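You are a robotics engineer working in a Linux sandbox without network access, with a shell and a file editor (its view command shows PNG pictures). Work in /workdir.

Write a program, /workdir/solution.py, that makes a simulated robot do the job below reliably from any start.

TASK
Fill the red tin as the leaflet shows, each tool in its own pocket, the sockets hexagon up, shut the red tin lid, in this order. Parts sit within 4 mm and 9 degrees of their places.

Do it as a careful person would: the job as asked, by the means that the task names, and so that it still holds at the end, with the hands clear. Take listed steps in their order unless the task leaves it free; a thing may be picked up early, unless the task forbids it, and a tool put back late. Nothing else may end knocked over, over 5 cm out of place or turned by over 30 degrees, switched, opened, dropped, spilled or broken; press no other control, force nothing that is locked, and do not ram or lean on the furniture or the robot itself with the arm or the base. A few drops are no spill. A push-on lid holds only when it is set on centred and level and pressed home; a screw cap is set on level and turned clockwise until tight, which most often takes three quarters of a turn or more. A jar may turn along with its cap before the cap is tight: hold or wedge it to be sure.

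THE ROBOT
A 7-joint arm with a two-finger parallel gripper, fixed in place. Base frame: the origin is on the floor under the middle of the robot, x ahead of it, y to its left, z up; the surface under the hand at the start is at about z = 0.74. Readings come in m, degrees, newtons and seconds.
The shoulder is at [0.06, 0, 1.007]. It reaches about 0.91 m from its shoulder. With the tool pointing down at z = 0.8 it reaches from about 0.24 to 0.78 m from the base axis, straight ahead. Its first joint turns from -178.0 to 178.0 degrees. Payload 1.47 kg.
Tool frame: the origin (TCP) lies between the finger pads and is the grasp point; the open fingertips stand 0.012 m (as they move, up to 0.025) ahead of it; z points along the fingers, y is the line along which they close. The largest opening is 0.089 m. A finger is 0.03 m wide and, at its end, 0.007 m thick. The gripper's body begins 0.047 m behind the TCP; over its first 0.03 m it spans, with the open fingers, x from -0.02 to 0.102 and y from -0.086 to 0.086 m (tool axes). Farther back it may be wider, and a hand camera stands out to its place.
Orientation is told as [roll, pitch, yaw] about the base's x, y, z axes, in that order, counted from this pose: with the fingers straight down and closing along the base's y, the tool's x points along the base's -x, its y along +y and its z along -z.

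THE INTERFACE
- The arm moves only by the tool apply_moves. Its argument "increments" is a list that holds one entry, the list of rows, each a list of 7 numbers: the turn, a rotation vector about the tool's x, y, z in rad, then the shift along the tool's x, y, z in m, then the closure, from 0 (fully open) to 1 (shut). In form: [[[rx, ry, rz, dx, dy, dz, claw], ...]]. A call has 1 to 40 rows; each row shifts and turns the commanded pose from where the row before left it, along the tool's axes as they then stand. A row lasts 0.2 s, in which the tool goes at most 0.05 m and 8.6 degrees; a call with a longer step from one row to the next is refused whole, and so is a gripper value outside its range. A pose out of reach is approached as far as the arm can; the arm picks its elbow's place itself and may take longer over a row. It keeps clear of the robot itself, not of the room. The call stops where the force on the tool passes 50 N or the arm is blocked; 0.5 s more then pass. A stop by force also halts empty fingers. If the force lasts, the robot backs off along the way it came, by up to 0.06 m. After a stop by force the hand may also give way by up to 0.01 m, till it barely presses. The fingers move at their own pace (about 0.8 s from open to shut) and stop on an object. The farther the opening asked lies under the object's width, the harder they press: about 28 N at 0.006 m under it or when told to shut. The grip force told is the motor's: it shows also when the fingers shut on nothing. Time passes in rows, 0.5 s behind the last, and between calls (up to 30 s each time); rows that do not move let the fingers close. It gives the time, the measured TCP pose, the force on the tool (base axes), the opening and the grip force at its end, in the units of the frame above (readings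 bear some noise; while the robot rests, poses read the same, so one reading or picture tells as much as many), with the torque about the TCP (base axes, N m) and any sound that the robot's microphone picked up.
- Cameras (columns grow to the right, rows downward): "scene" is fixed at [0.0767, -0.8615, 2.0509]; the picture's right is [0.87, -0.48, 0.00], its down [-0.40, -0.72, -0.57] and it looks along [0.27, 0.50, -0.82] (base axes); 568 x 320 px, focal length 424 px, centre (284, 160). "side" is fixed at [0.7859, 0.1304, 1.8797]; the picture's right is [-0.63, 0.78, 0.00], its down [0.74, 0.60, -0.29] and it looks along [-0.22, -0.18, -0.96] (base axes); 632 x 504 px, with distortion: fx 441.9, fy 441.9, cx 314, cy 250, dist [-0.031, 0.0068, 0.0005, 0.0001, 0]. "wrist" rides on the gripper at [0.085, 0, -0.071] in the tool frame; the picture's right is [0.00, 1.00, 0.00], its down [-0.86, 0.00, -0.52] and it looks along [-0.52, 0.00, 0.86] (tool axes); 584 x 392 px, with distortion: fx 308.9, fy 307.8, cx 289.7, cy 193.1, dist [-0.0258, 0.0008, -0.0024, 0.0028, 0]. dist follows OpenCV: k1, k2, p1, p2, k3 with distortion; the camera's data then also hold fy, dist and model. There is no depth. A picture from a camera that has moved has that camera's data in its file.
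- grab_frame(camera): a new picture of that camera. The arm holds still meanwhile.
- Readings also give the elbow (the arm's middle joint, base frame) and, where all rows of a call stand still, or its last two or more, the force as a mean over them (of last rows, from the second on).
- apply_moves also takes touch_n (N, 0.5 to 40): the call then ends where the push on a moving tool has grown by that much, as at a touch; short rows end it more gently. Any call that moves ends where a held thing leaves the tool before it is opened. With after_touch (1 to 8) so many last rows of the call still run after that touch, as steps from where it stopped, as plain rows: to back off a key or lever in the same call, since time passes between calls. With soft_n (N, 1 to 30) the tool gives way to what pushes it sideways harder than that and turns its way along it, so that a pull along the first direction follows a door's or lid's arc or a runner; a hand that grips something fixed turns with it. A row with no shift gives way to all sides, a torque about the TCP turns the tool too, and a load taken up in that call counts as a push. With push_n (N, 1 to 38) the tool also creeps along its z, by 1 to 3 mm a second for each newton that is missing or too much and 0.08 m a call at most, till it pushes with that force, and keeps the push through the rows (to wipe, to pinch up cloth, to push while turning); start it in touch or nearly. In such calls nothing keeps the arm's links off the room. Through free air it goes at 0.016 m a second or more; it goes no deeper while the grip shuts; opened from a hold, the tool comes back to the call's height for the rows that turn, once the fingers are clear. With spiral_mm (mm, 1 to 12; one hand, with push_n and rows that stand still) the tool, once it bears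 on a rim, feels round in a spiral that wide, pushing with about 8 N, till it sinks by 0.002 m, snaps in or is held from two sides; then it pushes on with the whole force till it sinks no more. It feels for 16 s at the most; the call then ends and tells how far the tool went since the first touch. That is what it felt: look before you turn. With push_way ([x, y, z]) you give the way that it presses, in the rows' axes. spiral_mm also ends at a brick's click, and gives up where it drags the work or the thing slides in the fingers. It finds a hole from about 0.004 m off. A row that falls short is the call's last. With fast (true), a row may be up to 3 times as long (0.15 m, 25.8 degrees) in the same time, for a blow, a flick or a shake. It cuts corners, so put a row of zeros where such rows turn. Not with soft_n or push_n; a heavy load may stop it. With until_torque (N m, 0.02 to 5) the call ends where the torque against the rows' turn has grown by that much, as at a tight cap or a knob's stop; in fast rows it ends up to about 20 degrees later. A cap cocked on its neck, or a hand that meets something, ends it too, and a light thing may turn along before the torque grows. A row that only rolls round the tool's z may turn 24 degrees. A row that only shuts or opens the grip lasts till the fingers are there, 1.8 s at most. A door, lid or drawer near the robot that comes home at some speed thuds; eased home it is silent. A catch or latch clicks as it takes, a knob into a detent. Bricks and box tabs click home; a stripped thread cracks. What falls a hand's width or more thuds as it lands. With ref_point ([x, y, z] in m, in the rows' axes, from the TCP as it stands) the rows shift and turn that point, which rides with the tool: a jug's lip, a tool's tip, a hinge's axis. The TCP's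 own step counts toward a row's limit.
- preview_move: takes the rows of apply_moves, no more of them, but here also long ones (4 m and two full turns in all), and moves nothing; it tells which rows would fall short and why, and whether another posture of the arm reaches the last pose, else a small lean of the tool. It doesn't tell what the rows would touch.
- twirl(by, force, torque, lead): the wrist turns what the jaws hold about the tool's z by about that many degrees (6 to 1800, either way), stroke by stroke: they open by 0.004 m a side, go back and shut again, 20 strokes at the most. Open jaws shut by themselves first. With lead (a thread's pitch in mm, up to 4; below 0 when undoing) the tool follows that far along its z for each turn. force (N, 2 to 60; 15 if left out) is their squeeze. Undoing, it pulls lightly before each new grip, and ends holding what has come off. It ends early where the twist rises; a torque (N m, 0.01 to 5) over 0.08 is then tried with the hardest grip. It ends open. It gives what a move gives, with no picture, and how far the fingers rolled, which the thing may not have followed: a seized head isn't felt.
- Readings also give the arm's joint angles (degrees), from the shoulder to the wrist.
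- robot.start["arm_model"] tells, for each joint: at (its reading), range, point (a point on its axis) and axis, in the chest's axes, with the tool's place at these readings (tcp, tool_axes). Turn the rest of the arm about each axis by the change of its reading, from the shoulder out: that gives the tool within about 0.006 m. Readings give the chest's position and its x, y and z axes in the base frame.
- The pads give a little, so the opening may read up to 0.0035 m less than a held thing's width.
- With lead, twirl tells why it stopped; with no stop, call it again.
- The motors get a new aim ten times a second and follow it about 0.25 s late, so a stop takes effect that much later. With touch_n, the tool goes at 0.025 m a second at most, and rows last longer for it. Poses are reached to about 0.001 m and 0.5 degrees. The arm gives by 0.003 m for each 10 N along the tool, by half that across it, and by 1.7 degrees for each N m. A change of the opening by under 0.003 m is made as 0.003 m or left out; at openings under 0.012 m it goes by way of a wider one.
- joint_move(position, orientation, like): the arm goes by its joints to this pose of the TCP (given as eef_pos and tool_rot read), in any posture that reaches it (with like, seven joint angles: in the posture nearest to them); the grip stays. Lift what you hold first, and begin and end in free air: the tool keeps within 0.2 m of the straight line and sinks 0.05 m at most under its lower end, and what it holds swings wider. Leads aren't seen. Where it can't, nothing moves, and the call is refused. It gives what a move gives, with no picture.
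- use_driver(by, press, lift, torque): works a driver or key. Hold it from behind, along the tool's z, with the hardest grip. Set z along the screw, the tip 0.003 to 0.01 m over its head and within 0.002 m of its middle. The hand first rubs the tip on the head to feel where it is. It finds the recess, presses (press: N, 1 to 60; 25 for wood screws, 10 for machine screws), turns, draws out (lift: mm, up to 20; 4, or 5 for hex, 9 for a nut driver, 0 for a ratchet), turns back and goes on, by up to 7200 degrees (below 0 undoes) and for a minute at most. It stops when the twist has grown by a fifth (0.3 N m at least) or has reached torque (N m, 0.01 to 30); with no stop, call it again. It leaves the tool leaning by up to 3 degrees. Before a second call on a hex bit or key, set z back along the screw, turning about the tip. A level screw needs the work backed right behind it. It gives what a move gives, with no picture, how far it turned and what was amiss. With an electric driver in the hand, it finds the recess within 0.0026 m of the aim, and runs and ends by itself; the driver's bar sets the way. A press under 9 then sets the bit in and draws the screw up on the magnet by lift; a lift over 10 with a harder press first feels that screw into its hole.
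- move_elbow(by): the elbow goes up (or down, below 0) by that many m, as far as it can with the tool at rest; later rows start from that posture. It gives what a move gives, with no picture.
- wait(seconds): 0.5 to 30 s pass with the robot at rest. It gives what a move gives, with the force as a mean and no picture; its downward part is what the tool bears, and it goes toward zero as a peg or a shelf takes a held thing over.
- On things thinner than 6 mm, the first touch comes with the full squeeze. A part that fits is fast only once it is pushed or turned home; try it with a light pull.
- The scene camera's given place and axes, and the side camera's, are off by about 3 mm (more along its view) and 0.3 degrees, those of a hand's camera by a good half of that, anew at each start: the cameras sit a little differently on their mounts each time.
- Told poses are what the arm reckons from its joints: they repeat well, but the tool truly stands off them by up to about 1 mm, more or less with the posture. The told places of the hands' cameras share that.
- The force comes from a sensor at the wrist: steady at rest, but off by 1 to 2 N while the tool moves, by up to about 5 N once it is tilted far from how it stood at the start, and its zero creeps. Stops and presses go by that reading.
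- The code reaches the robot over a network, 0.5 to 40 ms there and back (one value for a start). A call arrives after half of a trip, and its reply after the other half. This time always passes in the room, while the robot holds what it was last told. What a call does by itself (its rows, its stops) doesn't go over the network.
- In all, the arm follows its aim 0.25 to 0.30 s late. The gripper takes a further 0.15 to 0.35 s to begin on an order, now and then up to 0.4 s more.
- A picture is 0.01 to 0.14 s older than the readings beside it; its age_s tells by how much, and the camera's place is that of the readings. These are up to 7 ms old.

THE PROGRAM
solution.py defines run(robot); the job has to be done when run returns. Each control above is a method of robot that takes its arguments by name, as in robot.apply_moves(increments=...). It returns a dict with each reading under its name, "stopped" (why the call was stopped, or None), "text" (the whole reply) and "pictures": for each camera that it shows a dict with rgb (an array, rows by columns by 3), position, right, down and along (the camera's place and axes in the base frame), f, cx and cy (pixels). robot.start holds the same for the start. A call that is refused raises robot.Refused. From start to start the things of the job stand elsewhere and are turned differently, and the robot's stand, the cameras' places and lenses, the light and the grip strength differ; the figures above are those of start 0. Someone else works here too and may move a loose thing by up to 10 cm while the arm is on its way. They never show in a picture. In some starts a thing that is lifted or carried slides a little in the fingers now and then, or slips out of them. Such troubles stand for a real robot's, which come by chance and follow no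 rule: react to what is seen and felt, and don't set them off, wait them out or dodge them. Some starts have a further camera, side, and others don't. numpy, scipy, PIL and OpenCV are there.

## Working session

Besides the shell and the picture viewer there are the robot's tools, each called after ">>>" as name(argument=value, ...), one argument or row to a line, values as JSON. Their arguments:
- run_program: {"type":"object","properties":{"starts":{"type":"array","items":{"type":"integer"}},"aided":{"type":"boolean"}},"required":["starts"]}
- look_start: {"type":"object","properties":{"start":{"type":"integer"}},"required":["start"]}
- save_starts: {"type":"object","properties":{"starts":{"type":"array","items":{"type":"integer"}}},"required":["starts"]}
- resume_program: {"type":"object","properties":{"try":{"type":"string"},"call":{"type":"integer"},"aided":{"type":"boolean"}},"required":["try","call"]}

Start 0 reads:
time: 0.0
eef_pos: [0.4488, -0.1127, 1.1209]
tool_rot: [0.0, -0.1, 0.0]
contact_force: [0.0, 0.0, 0.0]
wrist_torque: [0.0, 0.0, 0.0]
gripper_width: 0.0888
grip_force: 0.0
joint angles: [-41.8, -14.6, 21.5, 105.7, 5.3, 87.9, 158.9]
elbow: [0.053, 0.032, 1.3031]
chest position: [-0.0001, 0.0, 1.007]
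chest axes: [[1.0, 0.0004, 0.0], [-0.0004, 1.0, 0.0], [0.0, 0.0, 1.0]]
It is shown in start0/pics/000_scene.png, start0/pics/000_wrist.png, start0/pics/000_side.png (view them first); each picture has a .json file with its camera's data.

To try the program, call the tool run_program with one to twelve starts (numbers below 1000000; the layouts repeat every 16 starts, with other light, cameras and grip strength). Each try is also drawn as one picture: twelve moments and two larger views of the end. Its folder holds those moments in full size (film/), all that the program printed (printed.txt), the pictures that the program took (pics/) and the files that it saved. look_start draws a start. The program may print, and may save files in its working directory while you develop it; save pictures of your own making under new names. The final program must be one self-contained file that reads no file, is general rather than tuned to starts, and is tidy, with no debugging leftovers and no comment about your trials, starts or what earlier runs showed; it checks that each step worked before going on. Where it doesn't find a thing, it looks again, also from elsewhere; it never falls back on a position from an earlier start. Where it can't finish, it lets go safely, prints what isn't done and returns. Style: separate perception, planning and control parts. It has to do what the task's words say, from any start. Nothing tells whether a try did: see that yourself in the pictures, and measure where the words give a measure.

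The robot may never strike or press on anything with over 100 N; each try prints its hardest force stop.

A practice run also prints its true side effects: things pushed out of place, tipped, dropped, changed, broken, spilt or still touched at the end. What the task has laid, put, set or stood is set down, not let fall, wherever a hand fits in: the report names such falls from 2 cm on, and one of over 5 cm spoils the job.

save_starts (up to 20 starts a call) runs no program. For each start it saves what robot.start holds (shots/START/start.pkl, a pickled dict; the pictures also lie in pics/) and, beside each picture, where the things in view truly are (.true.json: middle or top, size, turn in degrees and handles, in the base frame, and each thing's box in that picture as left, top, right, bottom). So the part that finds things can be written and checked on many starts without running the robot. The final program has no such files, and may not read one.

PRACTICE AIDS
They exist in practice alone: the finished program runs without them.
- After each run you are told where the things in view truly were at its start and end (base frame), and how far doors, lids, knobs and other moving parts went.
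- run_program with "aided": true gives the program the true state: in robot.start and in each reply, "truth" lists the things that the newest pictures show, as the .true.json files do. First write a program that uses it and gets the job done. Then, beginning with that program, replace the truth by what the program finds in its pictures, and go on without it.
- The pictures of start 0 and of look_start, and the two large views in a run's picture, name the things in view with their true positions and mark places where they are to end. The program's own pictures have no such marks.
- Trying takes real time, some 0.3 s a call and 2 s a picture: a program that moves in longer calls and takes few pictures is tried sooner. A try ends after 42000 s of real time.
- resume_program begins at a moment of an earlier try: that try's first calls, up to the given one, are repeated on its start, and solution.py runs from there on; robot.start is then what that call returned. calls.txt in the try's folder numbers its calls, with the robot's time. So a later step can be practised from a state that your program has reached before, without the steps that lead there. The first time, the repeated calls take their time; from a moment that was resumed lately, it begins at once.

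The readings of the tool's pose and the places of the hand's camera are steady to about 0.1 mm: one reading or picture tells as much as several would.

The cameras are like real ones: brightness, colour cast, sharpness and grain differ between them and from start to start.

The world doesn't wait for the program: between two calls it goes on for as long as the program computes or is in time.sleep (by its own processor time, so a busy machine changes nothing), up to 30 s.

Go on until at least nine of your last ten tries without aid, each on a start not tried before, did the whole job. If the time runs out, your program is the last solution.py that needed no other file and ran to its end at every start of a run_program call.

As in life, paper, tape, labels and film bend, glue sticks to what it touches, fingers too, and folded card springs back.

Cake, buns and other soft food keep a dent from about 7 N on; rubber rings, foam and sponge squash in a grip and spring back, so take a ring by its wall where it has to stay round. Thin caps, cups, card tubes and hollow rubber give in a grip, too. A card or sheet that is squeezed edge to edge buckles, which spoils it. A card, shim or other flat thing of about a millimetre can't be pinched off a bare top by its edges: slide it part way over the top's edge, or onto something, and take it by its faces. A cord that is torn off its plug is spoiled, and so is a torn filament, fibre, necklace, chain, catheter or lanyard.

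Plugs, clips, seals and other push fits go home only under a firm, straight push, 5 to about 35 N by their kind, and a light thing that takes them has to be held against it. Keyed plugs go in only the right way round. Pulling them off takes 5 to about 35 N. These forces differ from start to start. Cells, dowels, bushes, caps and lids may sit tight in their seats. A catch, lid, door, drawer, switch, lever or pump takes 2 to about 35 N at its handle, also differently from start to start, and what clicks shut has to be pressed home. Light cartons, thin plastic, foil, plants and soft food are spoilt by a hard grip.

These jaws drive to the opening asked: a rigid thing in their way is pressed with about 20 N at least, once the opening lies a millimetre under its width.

```bash
cd /workdir; ls -laR . | head -50; cat start0/pics/*.json; nproc; free -g; python3 -c "import cv2, scipy, numpy, sys; print(cv2.__version__, scipy.__version__, numpy.__version__, sys.version)"; pip list 2>/dev/null
```

```text
.:
total 16
drwxr-xr-x  4 agent agent 4096 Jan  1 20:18 .
drwxr-xr-x 22 root  root  4096 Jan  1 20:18 ..
drwxr-xr-x  2 agent agent 4096 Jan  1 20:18 pics
drwxr-xr-x  3 agent agent 4096 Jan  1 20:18 start0

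./pics:
total 8
drwxr-xr-x 2 agent agent 4096 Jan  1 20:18 .
drwxr-xr-x 4 agent agent 4096 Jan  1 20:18 ..

./start0:
total 12
drwxr-xr-x 3 agent agent 4096 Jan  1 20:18 .
drwxr-xr-x 4 agent agent 4096 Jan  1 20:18 ..
drwxr-xr-x 2 agent agent 4096 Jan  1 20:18 pics

./start0/pics:
total 1200
drwxr-xr-x 2 agent agent   4096 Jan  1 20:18 .
drwxr-xr-x 3 agent agent   4096 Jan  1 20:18 ..
-rw-r--r-- 1 agent agent    197 Jan  1  1970 000_scene.json
-rw-r--r-- 1 agent agent 280951 Jan  1  1970 000_scene.png
-rw-r--r-- 1 agent agent    275 Jan  1  1970 000_side.json
-rw-r--r-- 1 agent agent 521353 Jan  1  1970 000_side.png
-rw-r--r-- 1 agent agent    276 Jan  1  1970 000_wrist.json
-rw-r--r-- 1 agent agent 399553 Jan  1  1970 000_wrist.png
{"position": [0.0767, -0.8615, 2.0509], "right": [0.8748, -0.4845, 0.0], "down": [-0.3991, -0.7206, -0.567], "along": [0.2747, 0.496, -0.8237], "f": 424.4, "cx": 284.0, "cy": 160.0, "age_s": 0.028}{"position": [0.7859, 0.1304, 1.8797], "right": [-0.6302, 0.7765, 0.0], "down": [0.7436, 0.6035, -0.2879], "along": [-0.2235, -0.1814, -0.9577], "f": 441.9, "cx": 314.0, "cy": 250.0, "fy": 441.9, "dist": [-0.031, 0.0068, 0.0005, 0.0001, 0], "model": "radial", "age_s": 0.038}{"position": [0.3629, -0.1123, 1.1919], "right": [-0.0006, 1.0, -0.0008], "down": [0.8551, 0.001, 0.5183], "along": [0.5183, -0.0004, -0.8551], "f": 308.9, "cx": 289.7, "cy": 193.1, "fy": 307.8, "dist": [-0.0258, 0.0008, -0.0024, 0.0028, 0], "model": "radial", "age_s": 0.017}2
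               total        used        free      shared  buff/cache   available
Mem:               3           0           3           0           0           3
Swap:              0           0           0
4.12.0 1.16.1 2.3.5 3.13.15 (main, Aug  5 2026, 12:25:43) [GCC 15.3.0]
```

View /workdir/start0/pics/000_scene.png

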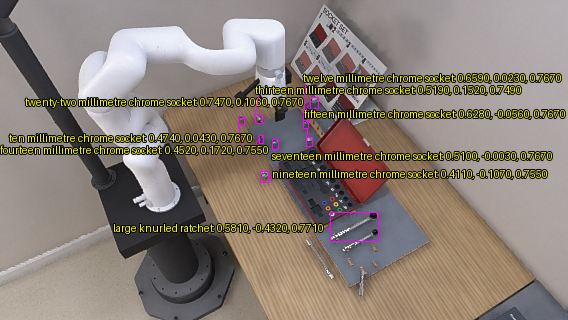

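View /workdir/start0/pics/000_wrist.png

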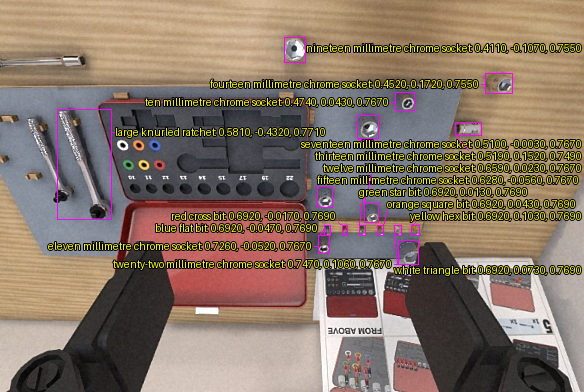

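View /workdir/start0/pics/000_side.png

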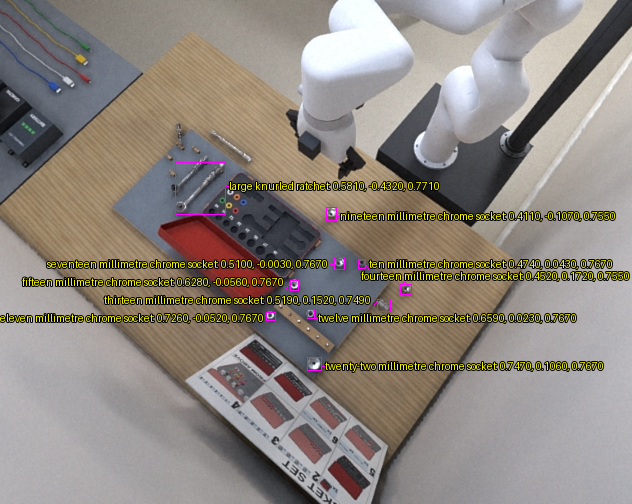

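>>> save_starts(
  starts=[0,1,2,3,4,5,6,7,8,9,10,11,12,13,14,15],
)

```text
shots/0: start.pkl, pics/000_scene.true.json, pics/000_wrist.true.json, pics/000_side.true.json
shots/1: start.pkl, pics/000_scene.true.json, pics/000_wrist.true.json, pics/000_side.true.json
shots/2: start.pkl, pics/000_scene.true.json, pics/000_wrist.true.json, pics/000_side.true.json
shots/3: start.pkl, pics/000_scene.true.json, pics/000_wrist.true.json, pics/000_side.true.json
shots/4: start.pkl, pics/000_scene.true.json, pics/000_wrist.true.json, pics/000_side.true.json
shots/5: start.pkl, pics/000_scene.true.json, pics/000_wrist.true.json, pics/000_side.true.json
shots/6: start.pkl, pics/000_scene.true.json, pics/000_wrist.true.json, pics/000_side.true.json
shots/7: start.pkl, pics/000_scene.true.json, pics/000_wrist.true.json, pics/000_side.true.json
shots/8: start.pkl, pics/000_scene.true.json, pics/000_wrist.true.json, pics/000_side.true.json
shots/9: start.pkl, pics/000_scene.true.json, pics/000_wrist.true.json, pics/000_side.true.json
shots/10: start.pkl, pics/000_scene.true.json, pics/000_wrist.true.json, pics/000_side.true.json
shots/11: start.pkl, pics/000_scene.true.json, pics/000_wrist.true.json, pics/000_side.true.json
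shots/12: start.pkl, pics/000_scene.true.json, pics/000_wrist.true.json, pics/000_side.true.json
shots/13: start.pkl, pics/000_scene.true.json, pics/000_wrist.true.json, pics/000_side.true.json
shots/14: start.pkl, pics/000_scene.true.json, pics/000_wrist.true.json, pics/000_side.true.json
shots/15: start.pkl, pics/000_scene.true.json, pics/000_wrist.true.json, pics/000_side.true.json
```

```bash
cd /workdir; ls -la shots/0 shots/0/pics; cat shots/0/pics/000_wrist.true.json; echo; python3 -c "
import pickle
d=pickle.load(open('shots/0/start.pkl','rb'))
for k,v in d.items():
    if k=='pictures':
        for c,p in v.items():
            print(c,{a:(b.shape if hasattr(b,'shape') and a=='rgb' else b) for a,b in p.items()})
    else: print(k,':',v)
"
```

```text
shots/0:
total 2152
drwxr-xr-x  3 agent agent    4096 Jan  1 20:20 .
drwxr-xr-x 18 agent agent    4096 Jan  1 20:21 ..
drwxr-xr-x  2 agent agent    4096 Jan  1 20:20 pics
-rw-r--r--  1 agent agent 2190934 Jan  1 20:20 start.pkl

shots/0/pics:
total 1176
drwxr-xr-x 2 agent agent   4096 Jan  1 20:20 .
drwxr-xr-x 3 agent agent   4096 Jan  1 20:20 ..
-rw-r--r-- 1 agent agent    197 Jan  1  1970 000_scene.json
-rw-r--r-- 1 agent agent 261778 Jan  1  1970 000_scene.png
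-rw-r--r-- 1 agent agent   2798 Jan  1  1970 000_scene.true.json
-rw-r--r-- 1 agent agent    275 Jan  1  1970 000_side.json
-rw-r--r-- 1 agent agent 518217 Jan  1  1970 000_side.png
-rw-r--r-- 1 agent agent   2828 Jan  1  1970 000_side.true.json
-rw-r--r-- 1 agent agent    276 Jan  1  1970 000_wrist.json
-rw-r--r-- 1 agent agent 386860 Jan  1  1970 000_wrist.png
-rw-r--r-- 1 agent agent   2996 Jan  1  1970 000_wrist.true.json
{"time_s": 0.0, "things": [{"name": "twenty-two millimetre chrome socket", "centre": [0.747, 0.106, 0.767], "size": [0.03, 0.03, 0.03], "yaw": -126.0, "tilt": 0, "foot_top_z": [0.752, 0.782], "box": [398, 240, 418, 264]}, {"name": "nineteen millimetre chrome socket", "centre": [0.411, -0.107, 0.755], "size": [0.026, 0.026, 0.03], "yaw": -107.0, "tilt": 0, "foot_top_z": [0.74, 0.77], "box": [284, 37, 305, 62]}, {"name": "seventeen millimetre chrome socket", "centre": [0.51, -0.003, 0.767], "size": [0.024, 0.024, 0.03], "yaw": -30.0, "tilt": 0, "foot_top_z": [0.752, 0.782], "box": [357, 115, 378, 138]}, {"name": "fifteen millimetre chrome socket", "centre": [0.628, -0.056, 0.767], "size": [0.022, 0.022, 0.03], "yaw": 8.0, "tilt": 0, "foot_top_z": [0.752, 0.782], "box": [317, 186, 332, 207]}, {"name": "fourteen millimetre chrome socket", "centre": [0.452, 0.172, 0.755], "size": [0.02, 0.02, 0.03], "yaw": -54.0, "tilt": 0, "foot_top_z": [0.74, 0.77], "box": [485, 73, 512, 93]}, {"name": "thirteen millimetre chrome socket", "centre": [0.519, 0.152, 0.749], "size": [0.019, 0.019, 0.03], "yaw": -180.0, "tilt": 90, "foot_top_z": [0.736, 0.762], "box": [455, 122, 481, 135]}, {"name": "twelve millimetre chrome socket", "centre": [0.659, 0.023, 0.767], "size": [0.018, 0.018, 0.03], "yaw": -32.0, "tilt": 0, "foot_top_z": [0.752, 0.782], "box": [364, 203, 378, 222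]}, {"name": "eleven millimetre chrome socket", "centre": [0.726, -0.052, 0.767], "size": [0.017, 0.017, 0.03], "yaw": -166.0, "tilt": 0, "foot_top_z": [0.752, 0.782], "box": [318, 235, 329, 253]}, {"name": "ten millimetre chrome socket", "centre": [0.474, 0.043, 0.767], "size": [0.016, 0.016, 0.03], "yaw": -7.0, "tilt": 0, "foot_top_z": [0.752, 0.782], "box": [395, 92, 414, 110]}, {"name": "red cross bit", "centre": [0.692, -0.017, 0.769], "size": [0.006, 0.007, 0.03], "yaw": -90.0, "tilt": 0, "foot_top_z": [0.754, 0.784], "box": [342, 225, 347, 235]}, {"name": "yellow hex bit", "centre": [0.692, 0.103, 0.769], "size": [0.006, 0.007, 0.03], "yaw": -90.0, "tilt": 0, "foot_top_z": [0.754, 0.784], "box": [411, 225, 419, 235]}, {"name": "green star bit", "centre": [0.692, 0.013, 0.769], "size": [0.006, 0.007, 0.03], "yaw": -90.0, "tilt": 0, "foot_top_z": [0.754, 0.784], "box": [359, 225, 365, 235]}, {"name": "blue flat bit", "centre": [0.692, -0.047, 0.769], "size": [0.006, 0.007, 0.03], "yaw": -90.0, "tilt": 0, "foot_top_z": [0.754, 0.784], "box": [324, 225, 330, 235]}, {"name": "orange square bit", "centre": [0.692, 0.043, 0.769], "size": [0.006, 0.007, 0.03], "yaw": -90.0, "tilt": 0, "foot_top_z": [0.754, 0.784], "box": [377, 225, 383, 235]}, {"name": "white triangle bit", "centre": [0.692, 0.073, 0.769], "size": [0.006, 0.007, 0.03], "yaw": -90.0, "tilt": 0, "foot_top_z": [0.754, 0.784], "box": [394, 225, 401, 235]}, {"name": "large knurled ratchet", "centre": [0.581, -0.432, 0.771], "size": [0.185, 0.032, 0.028], "yaw": 0.0, "tilt": 0, "foot_top_z": [0.757, 0.785], "box": [57, 109, 111, 219]}]}
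stopped : None
text : time: 0.0
eef_pos: [0.4488, -0.1127, 1.1209]
tool_rot: [0.0, -0.1, 0.0]
contact_force: [0.0, 0.0, 0.0]
wrist_torque: [0.0, 0.0, 0.0]
gripper_width: 0.0888
grip_force: 0.0
joint angles: [-41.8, -14.6, 21.5, 105.7, 5.3, 87.9, 158.9]
elbow: [0.053, 0.032, 1.3031]
chest position: [-0.0001, 0.0, 1.007]
chest axes: [[1.0, 0.0004, 0.0], [-0.0004, 1.0, 0.0], [0.0, 0.0, 1.0]]
time : 0.0
eef_pos : [0.4488, -0.1127, 1.1209]
tool_rot : [0.0, -0.1, 0.0]
contact_force : [0.0, 0.0, 0.0]
wrist_torque : [0.0, 0.0, 0.0]
gripper_width : 0.0888
grip_force : 0.0
joint angles : [-41.8, -14.6, 21.5, 105.7, 5.3, 87.9, 158.9]
elbow : [0.053, 0.032, 1.3031]
chest position : [-0.0001, 0.0, 1.007]
chest axes : [[1.0, 0.0004, 0.0], [-0.0004, 1.0, 0.0], [0.0, 0.0, 1.0]]
scene {'position': array([ 0.0767, -0.8615,  2.0509]), 'right': array([ 0.8748, -0.4845,  0.    ]), 'down': array([-0.3991, -0.7206, -0.567 ]), 'along': array([ 0.2747,  0.496 , -0.8237]), 'f': 424.4, 'cx': 284.0, 'cy': 160.0, 'age_s': 0.028, 'rgb': (320, 568, 3)}
wrist {'position': array([ 0.3629, -0.1123,  1.1919]), 'right': array([-6.e-04,  1.e+00, -8.e-04]), 'down': array([0.8551, 0.001 , 0.5183]), 'along': array([ 5.183e-01, -4.000e-04, -8.551e-01]), 'f': 308.9, 'cx': 289.7, 'cy': 193.1, 'fy': 307.8, 'dist': array([-0.0258,  0.0008, -0.0024,  0.0028,  0.    ]), 'model': 'radial', 'age_s': 0.017, 'rgb': (392, 584, 3)}
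side {'position': array([0.7859, 0.1304, 1.8797]), 'right': array([-0.6302,  0.7765,  0.    ]), 'down': array([ 0.7436,  0.6035, -0.2879]), 'along': array([-0.2235, -0.1814, -0.9577]), 'f': 441.9, 'cx': 314.0, 'cy': 250.0, 'fy': 441.9, 'dist': array([-0.031 ,  0.0068,  0.0005,  0.0001,  0.    ]), 'model': 'radial', 'age_s': 0.038, 'rgb': (504, 632, 3)}
arm_model : {'at': [-41.78, -14.59, 21.52, 105.69, 5.31, 87.87, 158.91], 'range': [[-175.0, 175.0], [-116.0, 118.0], [-175.0, 175.0], [-3.0, 181.0], [-175.0, 175.0], [-95.0, 178.0], [-175.0, 175.0]], 'point': [[0.06, 0.0, 0.0], [0.06, 0.0, 0.0], [0.005, 0.0492, 0.2836], [0.0531, 0.032, 0.2959], [0.3776, -0.0854, 0.3606], [0.3776, -0.0854, 0.3606], [0.4486, -0.1128, 0.2637]], 'axis': [[0.0, 0.0, 1.0], [0.6663, 0.7457, 0.0], [-0.1878, 0.1678, 0.9678], [0.355, 0.9303, -0.0924], [0.9325, -0.3595, -0.0361], [0.3597, 0.9331, 0.0001], [0.001, -0.0002, -1.0]], 'slides': [False, False, False, False, False, False, False], 'tcp': [0.4488, -0.1128, 0.1139], 'tool_axes': [[-1.0, -0.0002, -0.001], [-0.0002, 1.0, -0.0002], [0.001, -0.0002, -1.0]]}
```

```bash
cd /workdir; mkdir -p dev view; cat > dev/show.py <<'E'
import pickle, json, numpy as np, cv2
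ims=[]
for s in range(16):
    d=pickle.load(open(f'shots/{s}/start.pkl','rb'))
    print('==',s,d['eef_pos'],d['tool_rot'],[ (c,d[c]['rgb'].shape, d[c]['f']) for c in ('scene','wrist','side') if c in d], d['joint angles'], d['chest position'])
    T={}
    for c in ('scene','wrist','side'):
        try:
            for t in json.load(open(f'shots/{s}/pics/000_{c}.true.json'))['things']: T[t['name']]=t
        except Exception as e: pass
    for n,t in T.items(): print('   ',n,t['centre'],t['size'],t['yaw'],t['tilt'],t['foot_top_z'],{k:v for k,v in t.items() if k not in('name','centre','size','yaw','tilt','foot_top_z','box')})
    ims.append(cv2.resize(d['wrist']['rgb'],(584,392)))
for k in range(4):
    a=np.vstack([np.hstack(ims[4*k:4*k+2]),np.hstack(ims[4*k+2:4*k+4])])
    cv2.imwrite(f'view/w{k}.png',cv2.resize(a,None,fx=1.5,fy=1.5,interpolation=cv2.INTER_CUBIC)[...,::-1])
E
python3 dev/show.py | sed 's/ millimetre chrome socket//' | cut -c1-200 | head -130
```

```text
== 0 [0.4488, -0.1127, 1.1209] [0.0, -0.1, 0.0] [] [-41.8, -14.6, 21.5, 105.7, 5.3, 87.9, 158.9] [-0.0001, 0.0, 1.007]
    twenty-two [0.747, 0.106, 0.767] [0.03, 0.03, 0.03] -126.0 0 [0.752, 0.782] {}
    nineteen [0.411, -0.107, 0.755] [0.026, 0.026, 0.03] -107.0 0 [0.74, 0.77] {}
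    seventeen [0.51, -0.003, 0.767] [0.024, 0.024, 0.03] -30.0 0 [0.752, 0.782] {}
    fifteen [0.628, -0.056, 0.767] [0.022, 0.022, 0.03] 8.0 0 [0.752, 0.782] {}
    fourteen [0.452, 0.172, 0.755] [0.02, 0.02, 0.03] -54.0 0 [0.74, 0.77] {}
    thirteen [0.519, 0.152, 0.749] [0.019, 0.019, 0.03] -180.0 90 [0.736, 0.762] {}
    twelve [0.659, 0.023, 0.767] [0.018, 0.018, 0.03] -32.0 0 [0.752, 0.782] {}
    eleven [0.726, -0.052, 0.767] [0.017, 0.017, 0.03] -166.0 0 [0.752, 0.782] {}
    ten [0.474, 0.043, 0.767] [0.016, 0.016, 0.03] -7.0 0 [0.752, 0.782] {}
    red cross bit [0.692, -0.017, 0.769] [0.006, 0.007, 0.03] -90.0 0 [0.754, 0.784] {}
    yellow hex bit [0.692, 0.103, 0.769] [0.006, 0.007, 0.03] -90.0 0 [0.754, 0.784] {}
    green star bit [0.692, 0.013, 0.769] [0.006, 0.007, 0.03] -90.0 0 [0.754, 0.784] {}
    blue flat bit [0.692, -0.047, 0.769] [0.006, 0.007, 0.03] -90.0 0 [0.754, 0.784] {}
    orange square bit [0.692, 0.043, 0.769] [0.006, 0.007, 0.03] -90.0 0 [0.754, 0.784] {}
    white triangle bit [0.692, 0.073, 0.769] [0.006, 0.007, 0.03] -90.0 0 [0.754, 0.784] {}
    large knurled ratchet [0.581, -0.432, 0.771] [0.185, 0.032, 0.028] 0.0 0 [0.757, 0.785] {}Traceback (most recent call last):
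  File "/workdir/dev/show.py", line 12, in <module>
    ims.append(cv2.resize(d['wrist']['rgb'],(584,392)))
                          ~^^^^^^^^^
KeyError: 'wrist'
```

View /workdir/view/w0.png

```text
The path /workdir/view/w0.png does not exist. Please provide a valid path.
```

```bash
cd /workdir; sed -i "s/d\[c\]\['rgb'\]/d['pictures'][c]['rgb']/; s/d\[c\]\['f'\]/d['pictures'][c]['f']/; s/if c in d\]/if c in d['pictures']]/; s/d\['wrist'\]/d['pictures']['wrist']/" dev/show.py; python3 dev/show.py | sed 's/ millimetre chrome socket//; s/ {}//' > view/truth.txt; grep == view/truth.txt | cut -c1-220; sed -n 18,70p view/truth.txt
```

```text
== 0 [0.4488, -0.1127, 1.1209] [0.0, -0.1, 0.0] [('scene', (320, 568, 3), 424.4), ('wrist', (392, 584, 3), 308.9), ('side', (504, 632, 3), 441.9)] [-41.8, -14.6, 21.5, 105.7, 5.3, 87.9, 158.9] [-0.0001, 0.0, 1.007]
== 1 [0.4137, 0.0712, 1.0981] [0.0, 0.0, 0.0] [('scene', (320, 568, 3), 383.9), ('wrist', (392, 584, 3), 308.9), ('side', (504, 632, 3), 483.3)] [84.2, -42.3, -48.0, 115.4, -30.1, 95.1, -138.2] [0.0, 0.0, 1.007]
== 2 [0.3848, 0.0742, 1.1028] [0.0, 0.0, 0.0] [('scene', (320, 568, 3), 439.6), ('wrist', (392, 584, 3), 308.9), ('side', (504, 632, 3), 488.9)] [79.7, -44.3, -42.1, 118.7, -28.1, 96.4, -136.6] [-0.0001, 0.0001, 1.0069]
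== 3 [0.4241, 0.0071, 1.1227] [0.0, 0.1, -0.1] [('scene', (320, 568, 3), 361.5), ('wrist', (392, 584, 3), 308.9), ('side', (504, 632, 3), 506.2)] [86.4, -48.7, -49.8, 109.0, -36.2, 104.2, -141.7] [-0.0001, 0.0001, 1.007]
== 4 [0.3972, -0.2824, 1.1336] [0.0, -0.1, 0.1] [('scene', (320, 568, 3), 336.1), ('wrist', (392, 584, 3), 308.9), ('side', (504, 632, 3), 529.8)] [-27.3, -6.3, -11.7, 96.4, -1.3, 89.7, 141.0] [0.0002, 0.0001, 1.0069]
== 5 [0.4461, -0.1226, 1.0933] [0.0, 0.1, 0.1] [('scene', (320, 568, 3), 439.6), ('wrist', (392, 584, 3), 308.9), ('side', (504, 632, 3), 596.2)] [-43.4, -15.3, 21.9, 110.8, 5.7, 83.5, 157.1] [0.0002, -0.0001, 1.007]
== 6 [0.3633, 0.1466, 1.0893] [0.0, -0.1, 0.1] [('scene', (320, 568, 3), 335.5), ('wrist', (392, 584, 3), 308.9), ('side', (504, 632, 3), 542.6)] [69.2, -33.6, -31.0, 122.2, -16.7, 87.6, -136.8] [-0.0, 0.0, 1.007]
== 7 [0.4213, 0.2384, 1.0983] [0.0, 0.0, 0.0] [('scene', (320, 568, 3), 439.6), ('wrist', (392, 584, 3), 308.9), ('side', (504, 632, 3), 525.8)] [38.6, -8.6, -4.7, 104.7, -0.7, 83.9, -146.0] [-0.0001, 0.0, 1.0071]
== 8 [0.389, 0.0432, 1.0579] [0.0, 0.1, 0.1] [('scene', (320, 568, 3), 347.3), ('wrist', (392, 584, 3), 308.9), ('side', (504, 632, 3), 649.4)] [75.8, -48.7, -45.2, 126.5, -32.2, 91.9, -139.0] [0.0001, -0.0, 1.0069]
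== 9 [0.3637, 0.1448, 1.0964] [0.2, 0.0, -0.1] [('scene', (320, 568, 3), 338.3), ('wrist', (392, 584, 3), 308.9), ('side', (504, 632, 3), 482.3)] [69.3, -33.6, -31.1, 120.9, -16.5, 88.6, -136.9] [0.0, 0.0001, 1.007]
== 10 [0.3114, -0.2809, 1.0687] [0.0, 0.0, 0.0] [('scene', (320, 568, 3), 433.5), ('wrist', (392, 584, 3), 308.9), ('side', (504, 632, 3), 649.4)] [-46.4, -19.8, -1.5, 120.1, -0.5, 79.7, 132.3] [0.0001, -0.0, 1.0072]
== 11 [0.3653, -0.0009, 1.1187] [0.0, 0.0, 0.1] [('scene', (320, 568, 3), 439.6), ('wrist', (392, 584, 3), 308.9), ('side', (504, 632, 3), 619.0)] [79.8, -57.2, -40.6, 118.0, -35.1, 108.0, -137.5] [-0.0001, 0.0, 1.0071]
== 12 [0.4069, 0.3454, 1.0669] [0.0, 0.0, 0.0] [('scene', (320, 568, 3), 439.6), ('wrist', (392, 584, 3), 308.9), ('side', (504, 632, 3), 581.3)] [43.6, 2.1, 1.3, 98.1, 0.0, 79.8, -135.1] [-0.0002, -0.0, 1.0069]
== 13 [0.4221, 0.0921, 1.1068] [0.0, 0.0, 0.0] [('scene', (320, 568, 3), 350.1), ('wrist', (392, 584, 3), 308.9), ('side', (504, 632, 3), 497.8)] [86.8, -38.2, -49.3, 112.0, -28.1, 94.5, -138.1] [-0.0002, -0.0001, 1.0071
== 14 [0.3563, -0.198, 1.1567] [0.0, 0.0, 0.0] [('scene', (320, 568, 3), 349.9), ('wrist', (392, 584, 3), 308.9), ('side', (504, 632, 3), 649.4)] [-35.1, -20.8, 1.0, 106.3, 0.4, 94.5, 145.8] [-0.0001, -0.0, 1.007]
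== 15 [0.3816, -0.0874, 1.0728] [-0.1, 0.0, 0.0] [('scene', (320, 568, 3), 434.9), ('wrist', (392, 584, 3), 308.9), ('side', (504, 632, 3), 528.8)] [-102.2, -63.0, 47.5, 121.9, 43.0, 105.7, 118.4] [-0.0002, -0.0001, 1.00
== 1 [0.4137, 0.0712, 1.0981] [0.0, 0.0, 0.0] [('scene', (320, 568, 3), 383.9), ('wrist', (392, 584, 3), 308.9), ('side', (504, 632, 3), 483.3)] [84.2, -42.3, -48.0, 115.4, -30.1, 95.1, -138.2] [0.0, 0.0, 1.007]
    twenty-two [0.633, 0.149, 0.767] [0.03, 0.03, 0.03] 73.0 0 [0.752, 0.782]
    nineteen [0.421, 0.204, 0.755] [0.026, 0.026, 0.03] -83.0 0 [0.74, 0.77]
    seventeen [0.421, 0.091, 0.755] [0.024, 0.024, 0.03] -4.0 0 [0.74, 0.77]
    fifteen [0.724, 0.073, 0.767] [0.022, 0.022, 0.03] 16.0 0 [0.752, 0.782]
    fourteen [0.487, 0.253, 0.75] [0.02, 0.02, 0.03] 179.0 90 [0.738, 0.762]
    thirteen [0.559, 0.135, 0.767] [0.019, 0.019, 0.03] -90.0 0 [0.752, 0.782]
    twelve [0.592, 0.207, 0.767] [0.018, 0.018, 0.03] -18.0 0 [0.752, 0.782]
    eleven [0.596, 0.059, 0.767] [0.017, 0.017, 0.03] -138.0 0 [0.752, 0.782]
    ten [0.487, 0.157, 0.767] [0.016, 0.016, 0.03] -166.0 0 [0.752, 0.782]
    red cross bit [0.692, 0.083, 0.769] [0.006, 0.007, 0.03] -90.0 0 [0.754, 0.784]
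    yellow hex bit [0.692, 0.203, 0.769] [0.006, 0.007, 0.03] -90.0 0 [0.754, 0.784]
    green star bit [0.692, 0.113, 0.769] [0.006, 0.007, 0.03] -90.0 0 [0.754, 0.784]
    blue flat bit [0.692, 0.053, 0.769] [0.006, 0.007, 0.03] -90.0 0 [0.754, 0.784]
    orange square bit [0.692, 0.143, 0.769] [0.006, 0.007, 0.03] -90.0 0 [0.754, 0.784]
    white triangle bit [0.692, 0.173, 0.769] [0.006, 0.007, 0.03] -90.0 0 [0.754, 0.784]
    large knurled ratchet [0.581, -0.332, 0.771] [0.185, 0.032, 0.028] 0.0 0 [0.757, 0.785]
== 2 [0.3848, 0.0742, 1.1028] [0.0, 0.0, 0.0] [('scene', (320, 568, 3), 439.6), ('wrist', (392, 584, 3), 308.9), ('side', (504, 632, 3), 488.9)] [79.7, -44.3, -42.1, 118.7, -28.1, 96.4, -136.6] [-0.0001, 0.0001, 1.0069]
    twenty-two [0.631, 0.206, 0.767] [0.03, 0.03, 0.03] -59.0 0 [0.752, 0.782]
    nineteen [0.525, 0.125, 0.767] [0.026, 0.026, 0.03] -113.0 0 [0.752, 0.782]
    seventeen [0.591, 0.13, 0.767] [0.024, 0.024, 0.03] 104.0 0 [0.752, 0.782]
    fifteen [0.648, 0.114, 0.767] [0.022, 0.022, 0.03] -88.0 0 [0.752, 0.782]
    fourteen [0.531, 0.224, 0.767] [0.02, 0.02, 0.03] -4.0 0 [0.752, 0.782]
    thirteen [0.473, 0.092, 0.755] [0.019, 0.019, 0.03] -111.0 0 [0.74, 0.77]
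    twelve [0.621, 0.307, 0.749] [0.018, 0.018, 0.03] 1.0 90 [0.74, 0.758]
    eleven [0.704, 0.097, 0.767] [0.017, 0.017, 0.03] -13.0 0 [0.752, 0.782]
    ten [0.492, 0.314, 0.755] [0.016, 0.016, 0.03] -153.0 0 [0.74, 0.77]
    red cross bit [0.742, 0.133, 0.769] [0.006, 0.007, 0.03] -90.0 0 [0.754, 0.784]
    yellow hex bit [0.742, 0.253, 0.769] [0.006, 0.007, 0.03] -90.0 0 [0.754, 0.784]
    green star bit [0.742, 0.163, 0.769] [0.006, 0.007, 0.03] -90.0 0 [0.754, 0.784]
    blue flat bit [0.742, 0.103, 0.769] [0.006, 0.007, 0.03] -90.0 0 [0.754, 0.784]
    orange square bit [0.742, 0.193, 0.769] [0.006, 0.007, 0.03] -90.0 0 [0.754, 0.784]
    white triangle bit [0.742, 0.223, 0.769] [0.006, 0.007, 0.03] -90.0 0 [0.754, 0.784]
    large knurled ratchet [0.631, -0.282, 0.771] [0.185, 0.032, 0.028] 0.0 0 [0.757, 0.785]
== 3 [0.4241, 0.0071, 1.1227] [0.0, 0.1, -0.1] [('scene', (320, 568, 3), 361.5), ('wrist', (392, 584, 3), 308.9), ('side', (504, 632, 3), 506.2)] [86.4, -48.7, -49.8, 109.0, -36.2, 104.2, -141.7] [-0.0001, 0.0001, 1.007]
    twenty-two [0.747, 0.088, 0.767] [0.03, 0.03, 0.03] -70.0 0 [0.752, 0.782]
    nineteen [0.42, -0.037, 0.753] [0.026, 0.026, 0.03] 95.0 90 [0.737, 0.769]
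    seventeen [0.421, 0.078, 0.755] [0.024, 0.024, 0.03] 146.0 0 [0.74, 0.77]
    fifteen [0.638, 0.03, 0.767] [0.022, 0.022, 0.03] 134.0 0 [0.752, 0.782]
    fourteen [0.508, 0.096, 0.767] [0.02, 0.02, 0.03] 11.0 0 [0.752, 0.782]
    thirteen [0.524, -0.003, 0.767] [0.019, 0.019, 0.03] -128.0 0 [0.752, 0.782]
    twelve [0.751, 0.188, 0.755] [0.018, 0.018, 0.03] 66.0 0 [0.74, 0.77]
    eleven [0.659, -0.018, 0.767] [0.017, 0.017, 0.03] 33.0 0 [0.752, 0.782]
    ten [0.482, 0.21, 0.755] [0.016, 0.016, 0.03] -173.0 0 [0.74, 0.77]
    red cross bit [0.692, 0.033, 0.769] [0.006, 0.007, 0.03] -90.0 0 [0.754, 0.784]
    yellow hex bit [0.692, 0.153, 0.769] [0.006, 0.007, 0.03] -90.0 0 [0.754, 0.784]
    green star bit [0.692, 0.063, 0.769] [0.006, 0.007, 0.03] -90.0 0 [0.754, 0.784]
    blue flat bit [0.692, 0.003, 0.769] [0.006, 0.007, 0.03] -90.0 0 [0.754, 0.784]
    orange square bit [0.692, 0.093, 0.769] [0.006, 0.007, 0.03] -90.0 0 [0.754, 0.784]
    white triangle bit [0.692, 0.123, 0.769] [0.006, 0.007, 0.03] -90.0 0 [0.754, 0.784]
    large knurled ratchet [0.581, -0.382, 0.771] [0.185, 0.032, 0.028] 0.0 0 [0.757, 0.785]
== 4 [0.3972, -0.2824, 1.1336] [0.0, -0.1, 0.1] [('scene', (320, 568, 3), 336.1), ('wrist', (392, 584, 3), 308.9), ('side', (504, 632, 3), 529.8)] [-27.3, -6.3, -11.7, 96.4, -1.3, 89.7, 141.0] [0.0002, 0.0001, 1.0069]
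    twenty-two [0.782, 0.086, 0.767] [0.03, 0.03, 0.03] -90.0 0 [0.752, 0.782]
```

View /workdir/view/w0.png

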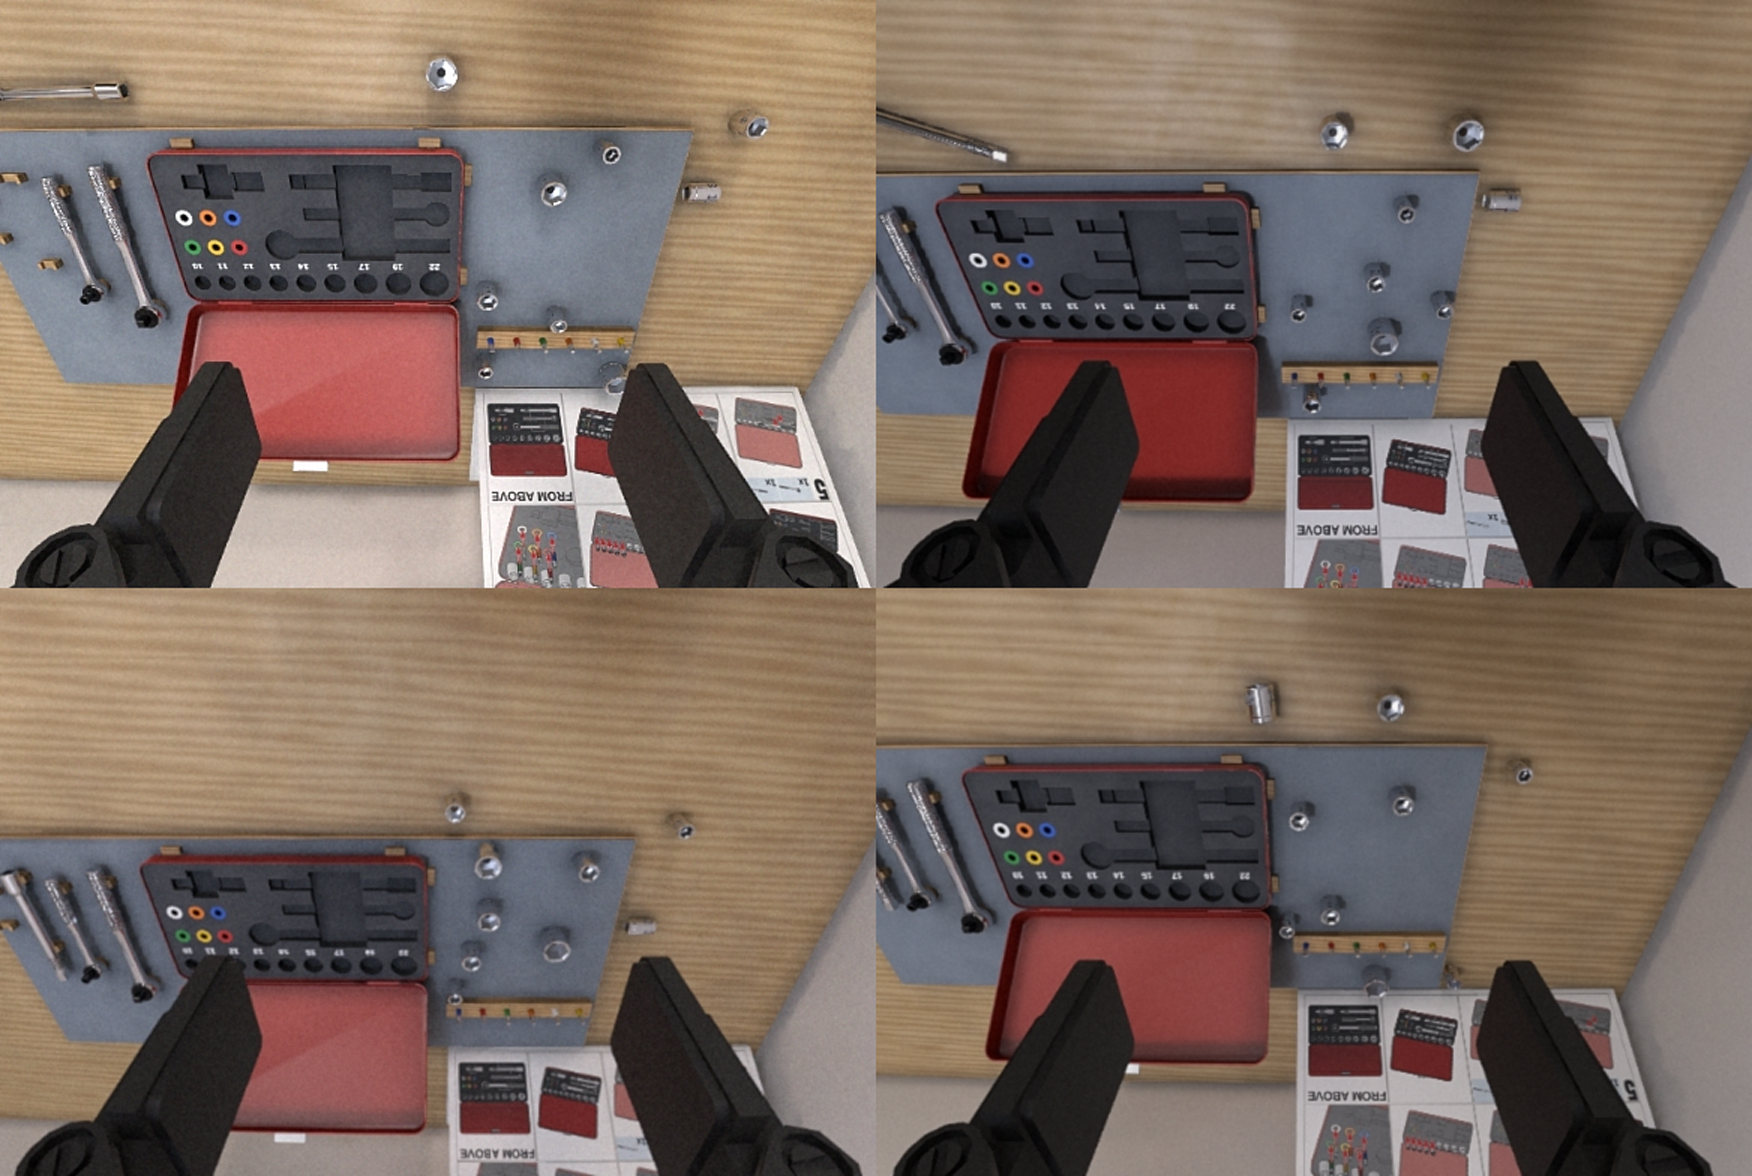

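View /workdir/view/w1.png

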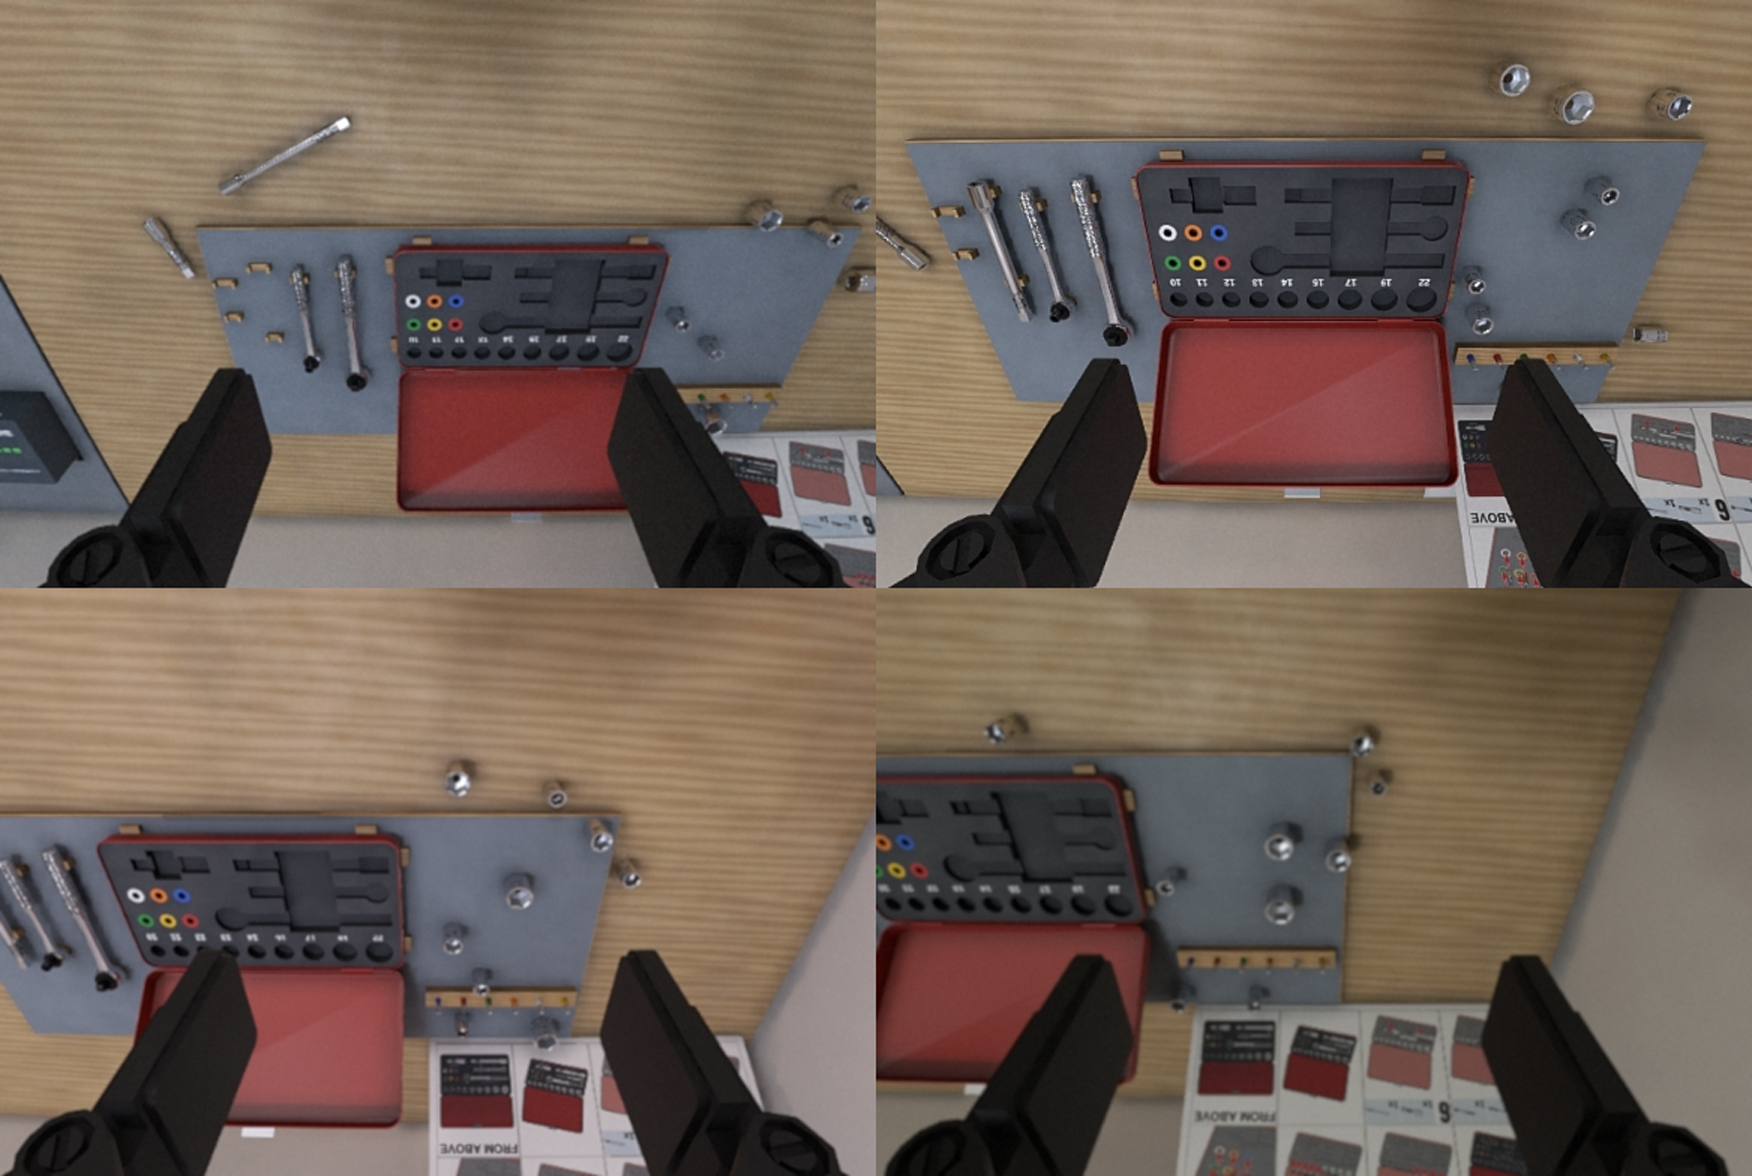

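```bash
cd /workdir; python3 - <<'E'
import json,glob
names=set()
for s in range(16):
    T={}
    for c in ('scene','wrist','side'):
        for t in json.load(open(f'shots/{s}/pics/000_{c}.true.json'))['things']: T[t['name']]=t
    names|=set(T)
    r=T.get('large knurled ratchet'); b=T.get('blue flat bit')
    print(s,len(T),'ratchet',r and (r['centre'],r['yaw']),'blue',b and b['centre'], 'lying',[(n.split()[0],t['centre'],t['yaw'],t['tilt']) for n,t in T.items() if t['tilt']!=0])
print(names)
E
python3 - <<'E'
import pickle,cv2,numpy as np
ims=[]
for s in (5,8,10,14):
    d=pickle.load(open(f'/workdir/shots/{s}/start.pkl','rb'))
    ims.append(d['pictures']['side']['rgb'])
a=np.vstack([np.hstack(ims[:2]),np.hstack(ims[2:])])
cv2.imwrite('/workdir/view/s.png',cv2.resize(a,None,fx=1.4,fy=1.4,interpolation=cv2.INTER_CUBIC)[...,::-1])
E
```

```text
0 16 ratchet ([0.581, -0.432, 0.771], 0.0) blue [0.692, -0.047, 0.769] lying [('thirteen', [0.519, 0.152, 0.749], -180.0, 90)]
1 16 ratchet ([0.581, -0.332, 0.771], 0.0) blue [0.692, 0.053, 0.769] lying [('fourteen', [0.487, 0.253, 0.75], 179.0, 90)]
2 16 ratchet ([0.631, -0.282, 0.771], 0.0) blue [0.742, 0.103, 0.769] lying [('twelve', [0.621, 0.307, 0.749], 1.0, 90)]
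3 16 ratchet ([0.581, -0.382, 0.771], 0.0) blue [0.692, 0.003, 0.769] lying [('nineteen', [0.42, -0.037, 0.753], 95.0, 90)]
4 16 ratchet ([0.631, -0.382, 0.771], 0.0) blue None lying [('nineteen', [0.575, 0.209, 0.753], 179.0, 90), ('long', [0.432, -0.432, 0.747], 116.0, 1)]
5 16 ratchet ([0.581, -0.332, 0.771], 0.0) blue [0.692, 0.053, 0.769] lying [('twelve', [0.673, 0.258, 0.749], -1.0, 90)]
6 16 ratchet ([0.581, -0.232, 0.771], 0.0) blue [0.692, 0.153, 0.769] lying []
7 16 ratchet ([0.581, -0.282, 0.771], 0.0) blue [0.692, 0.103, 0.769] lying []
8 16 ratchet ([0.607, -0.412, 0.766], -2.0) blue [0.692, -0.047, 0.769] lying []
9 16 ratchet ([0.581, -0.332, 0.771], 0.0) blue [0.692, 0.053, 0.769] lying []
10 16 ratchet ([0.631, -0.332, 0.771], 0.0) blue None lying [('short', [0.597, -0.538, 0.747], -22.0, 4)]
11 16 ratchet ([0.631, -0.332, 0.771], 0.0) blue [0.742, 0.053, 0.769] lying [('thirteen', [0.598, 0.26, 0.749], 177.0, 90)]
12 16 ratchet ([0.58, -0.282, 0.771], 0.0) blue None lying [('nineteen', [0.439, 0.141, 0.759], 144.0, 25)]
13 16 ratchet ([0.581, -0.332, 0.771], 0.0) blue [0.692, 0.053, 0.769] lying [('twelve', [0.756, 0.258, 0.749], 179.0, 90)]
14 16 ratchet ([0.581, -0.382, 0.771], 0.0) blue [0.692, 0.003, 0.769] lying [('long', [0.567, -0.477, 0.765], 0.0, 1)]
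15 16 ratchet ([0.581, -0.282, 0.771], 0.0) blue [0.692, 0.103, 0.769] lying [('short', [0.476, -0.48, 0.747], 89.0, 4)]
{'short chrome extension', 'twelve millimetre chrome socket', 'ten millimetre chrome socket', 'fourteen millimetre chrome socket', 'yellow hex bit', 'orange square bit', 'small knurled ratchet', 'thirteen millimetre chrome socket', 'eleven millimetre chrome socket', 'nineteen millimetre chrome socket', 'green star bit', 'fifteen millimetre chrome socket', 'large knurled ratchet', 'white triangle bit', 'twenty-two millimetre chrome socket', 'red cross bit', 'blue flat bit', 'long chrome extension', 'seventeen millimetre chrome socket'}
```

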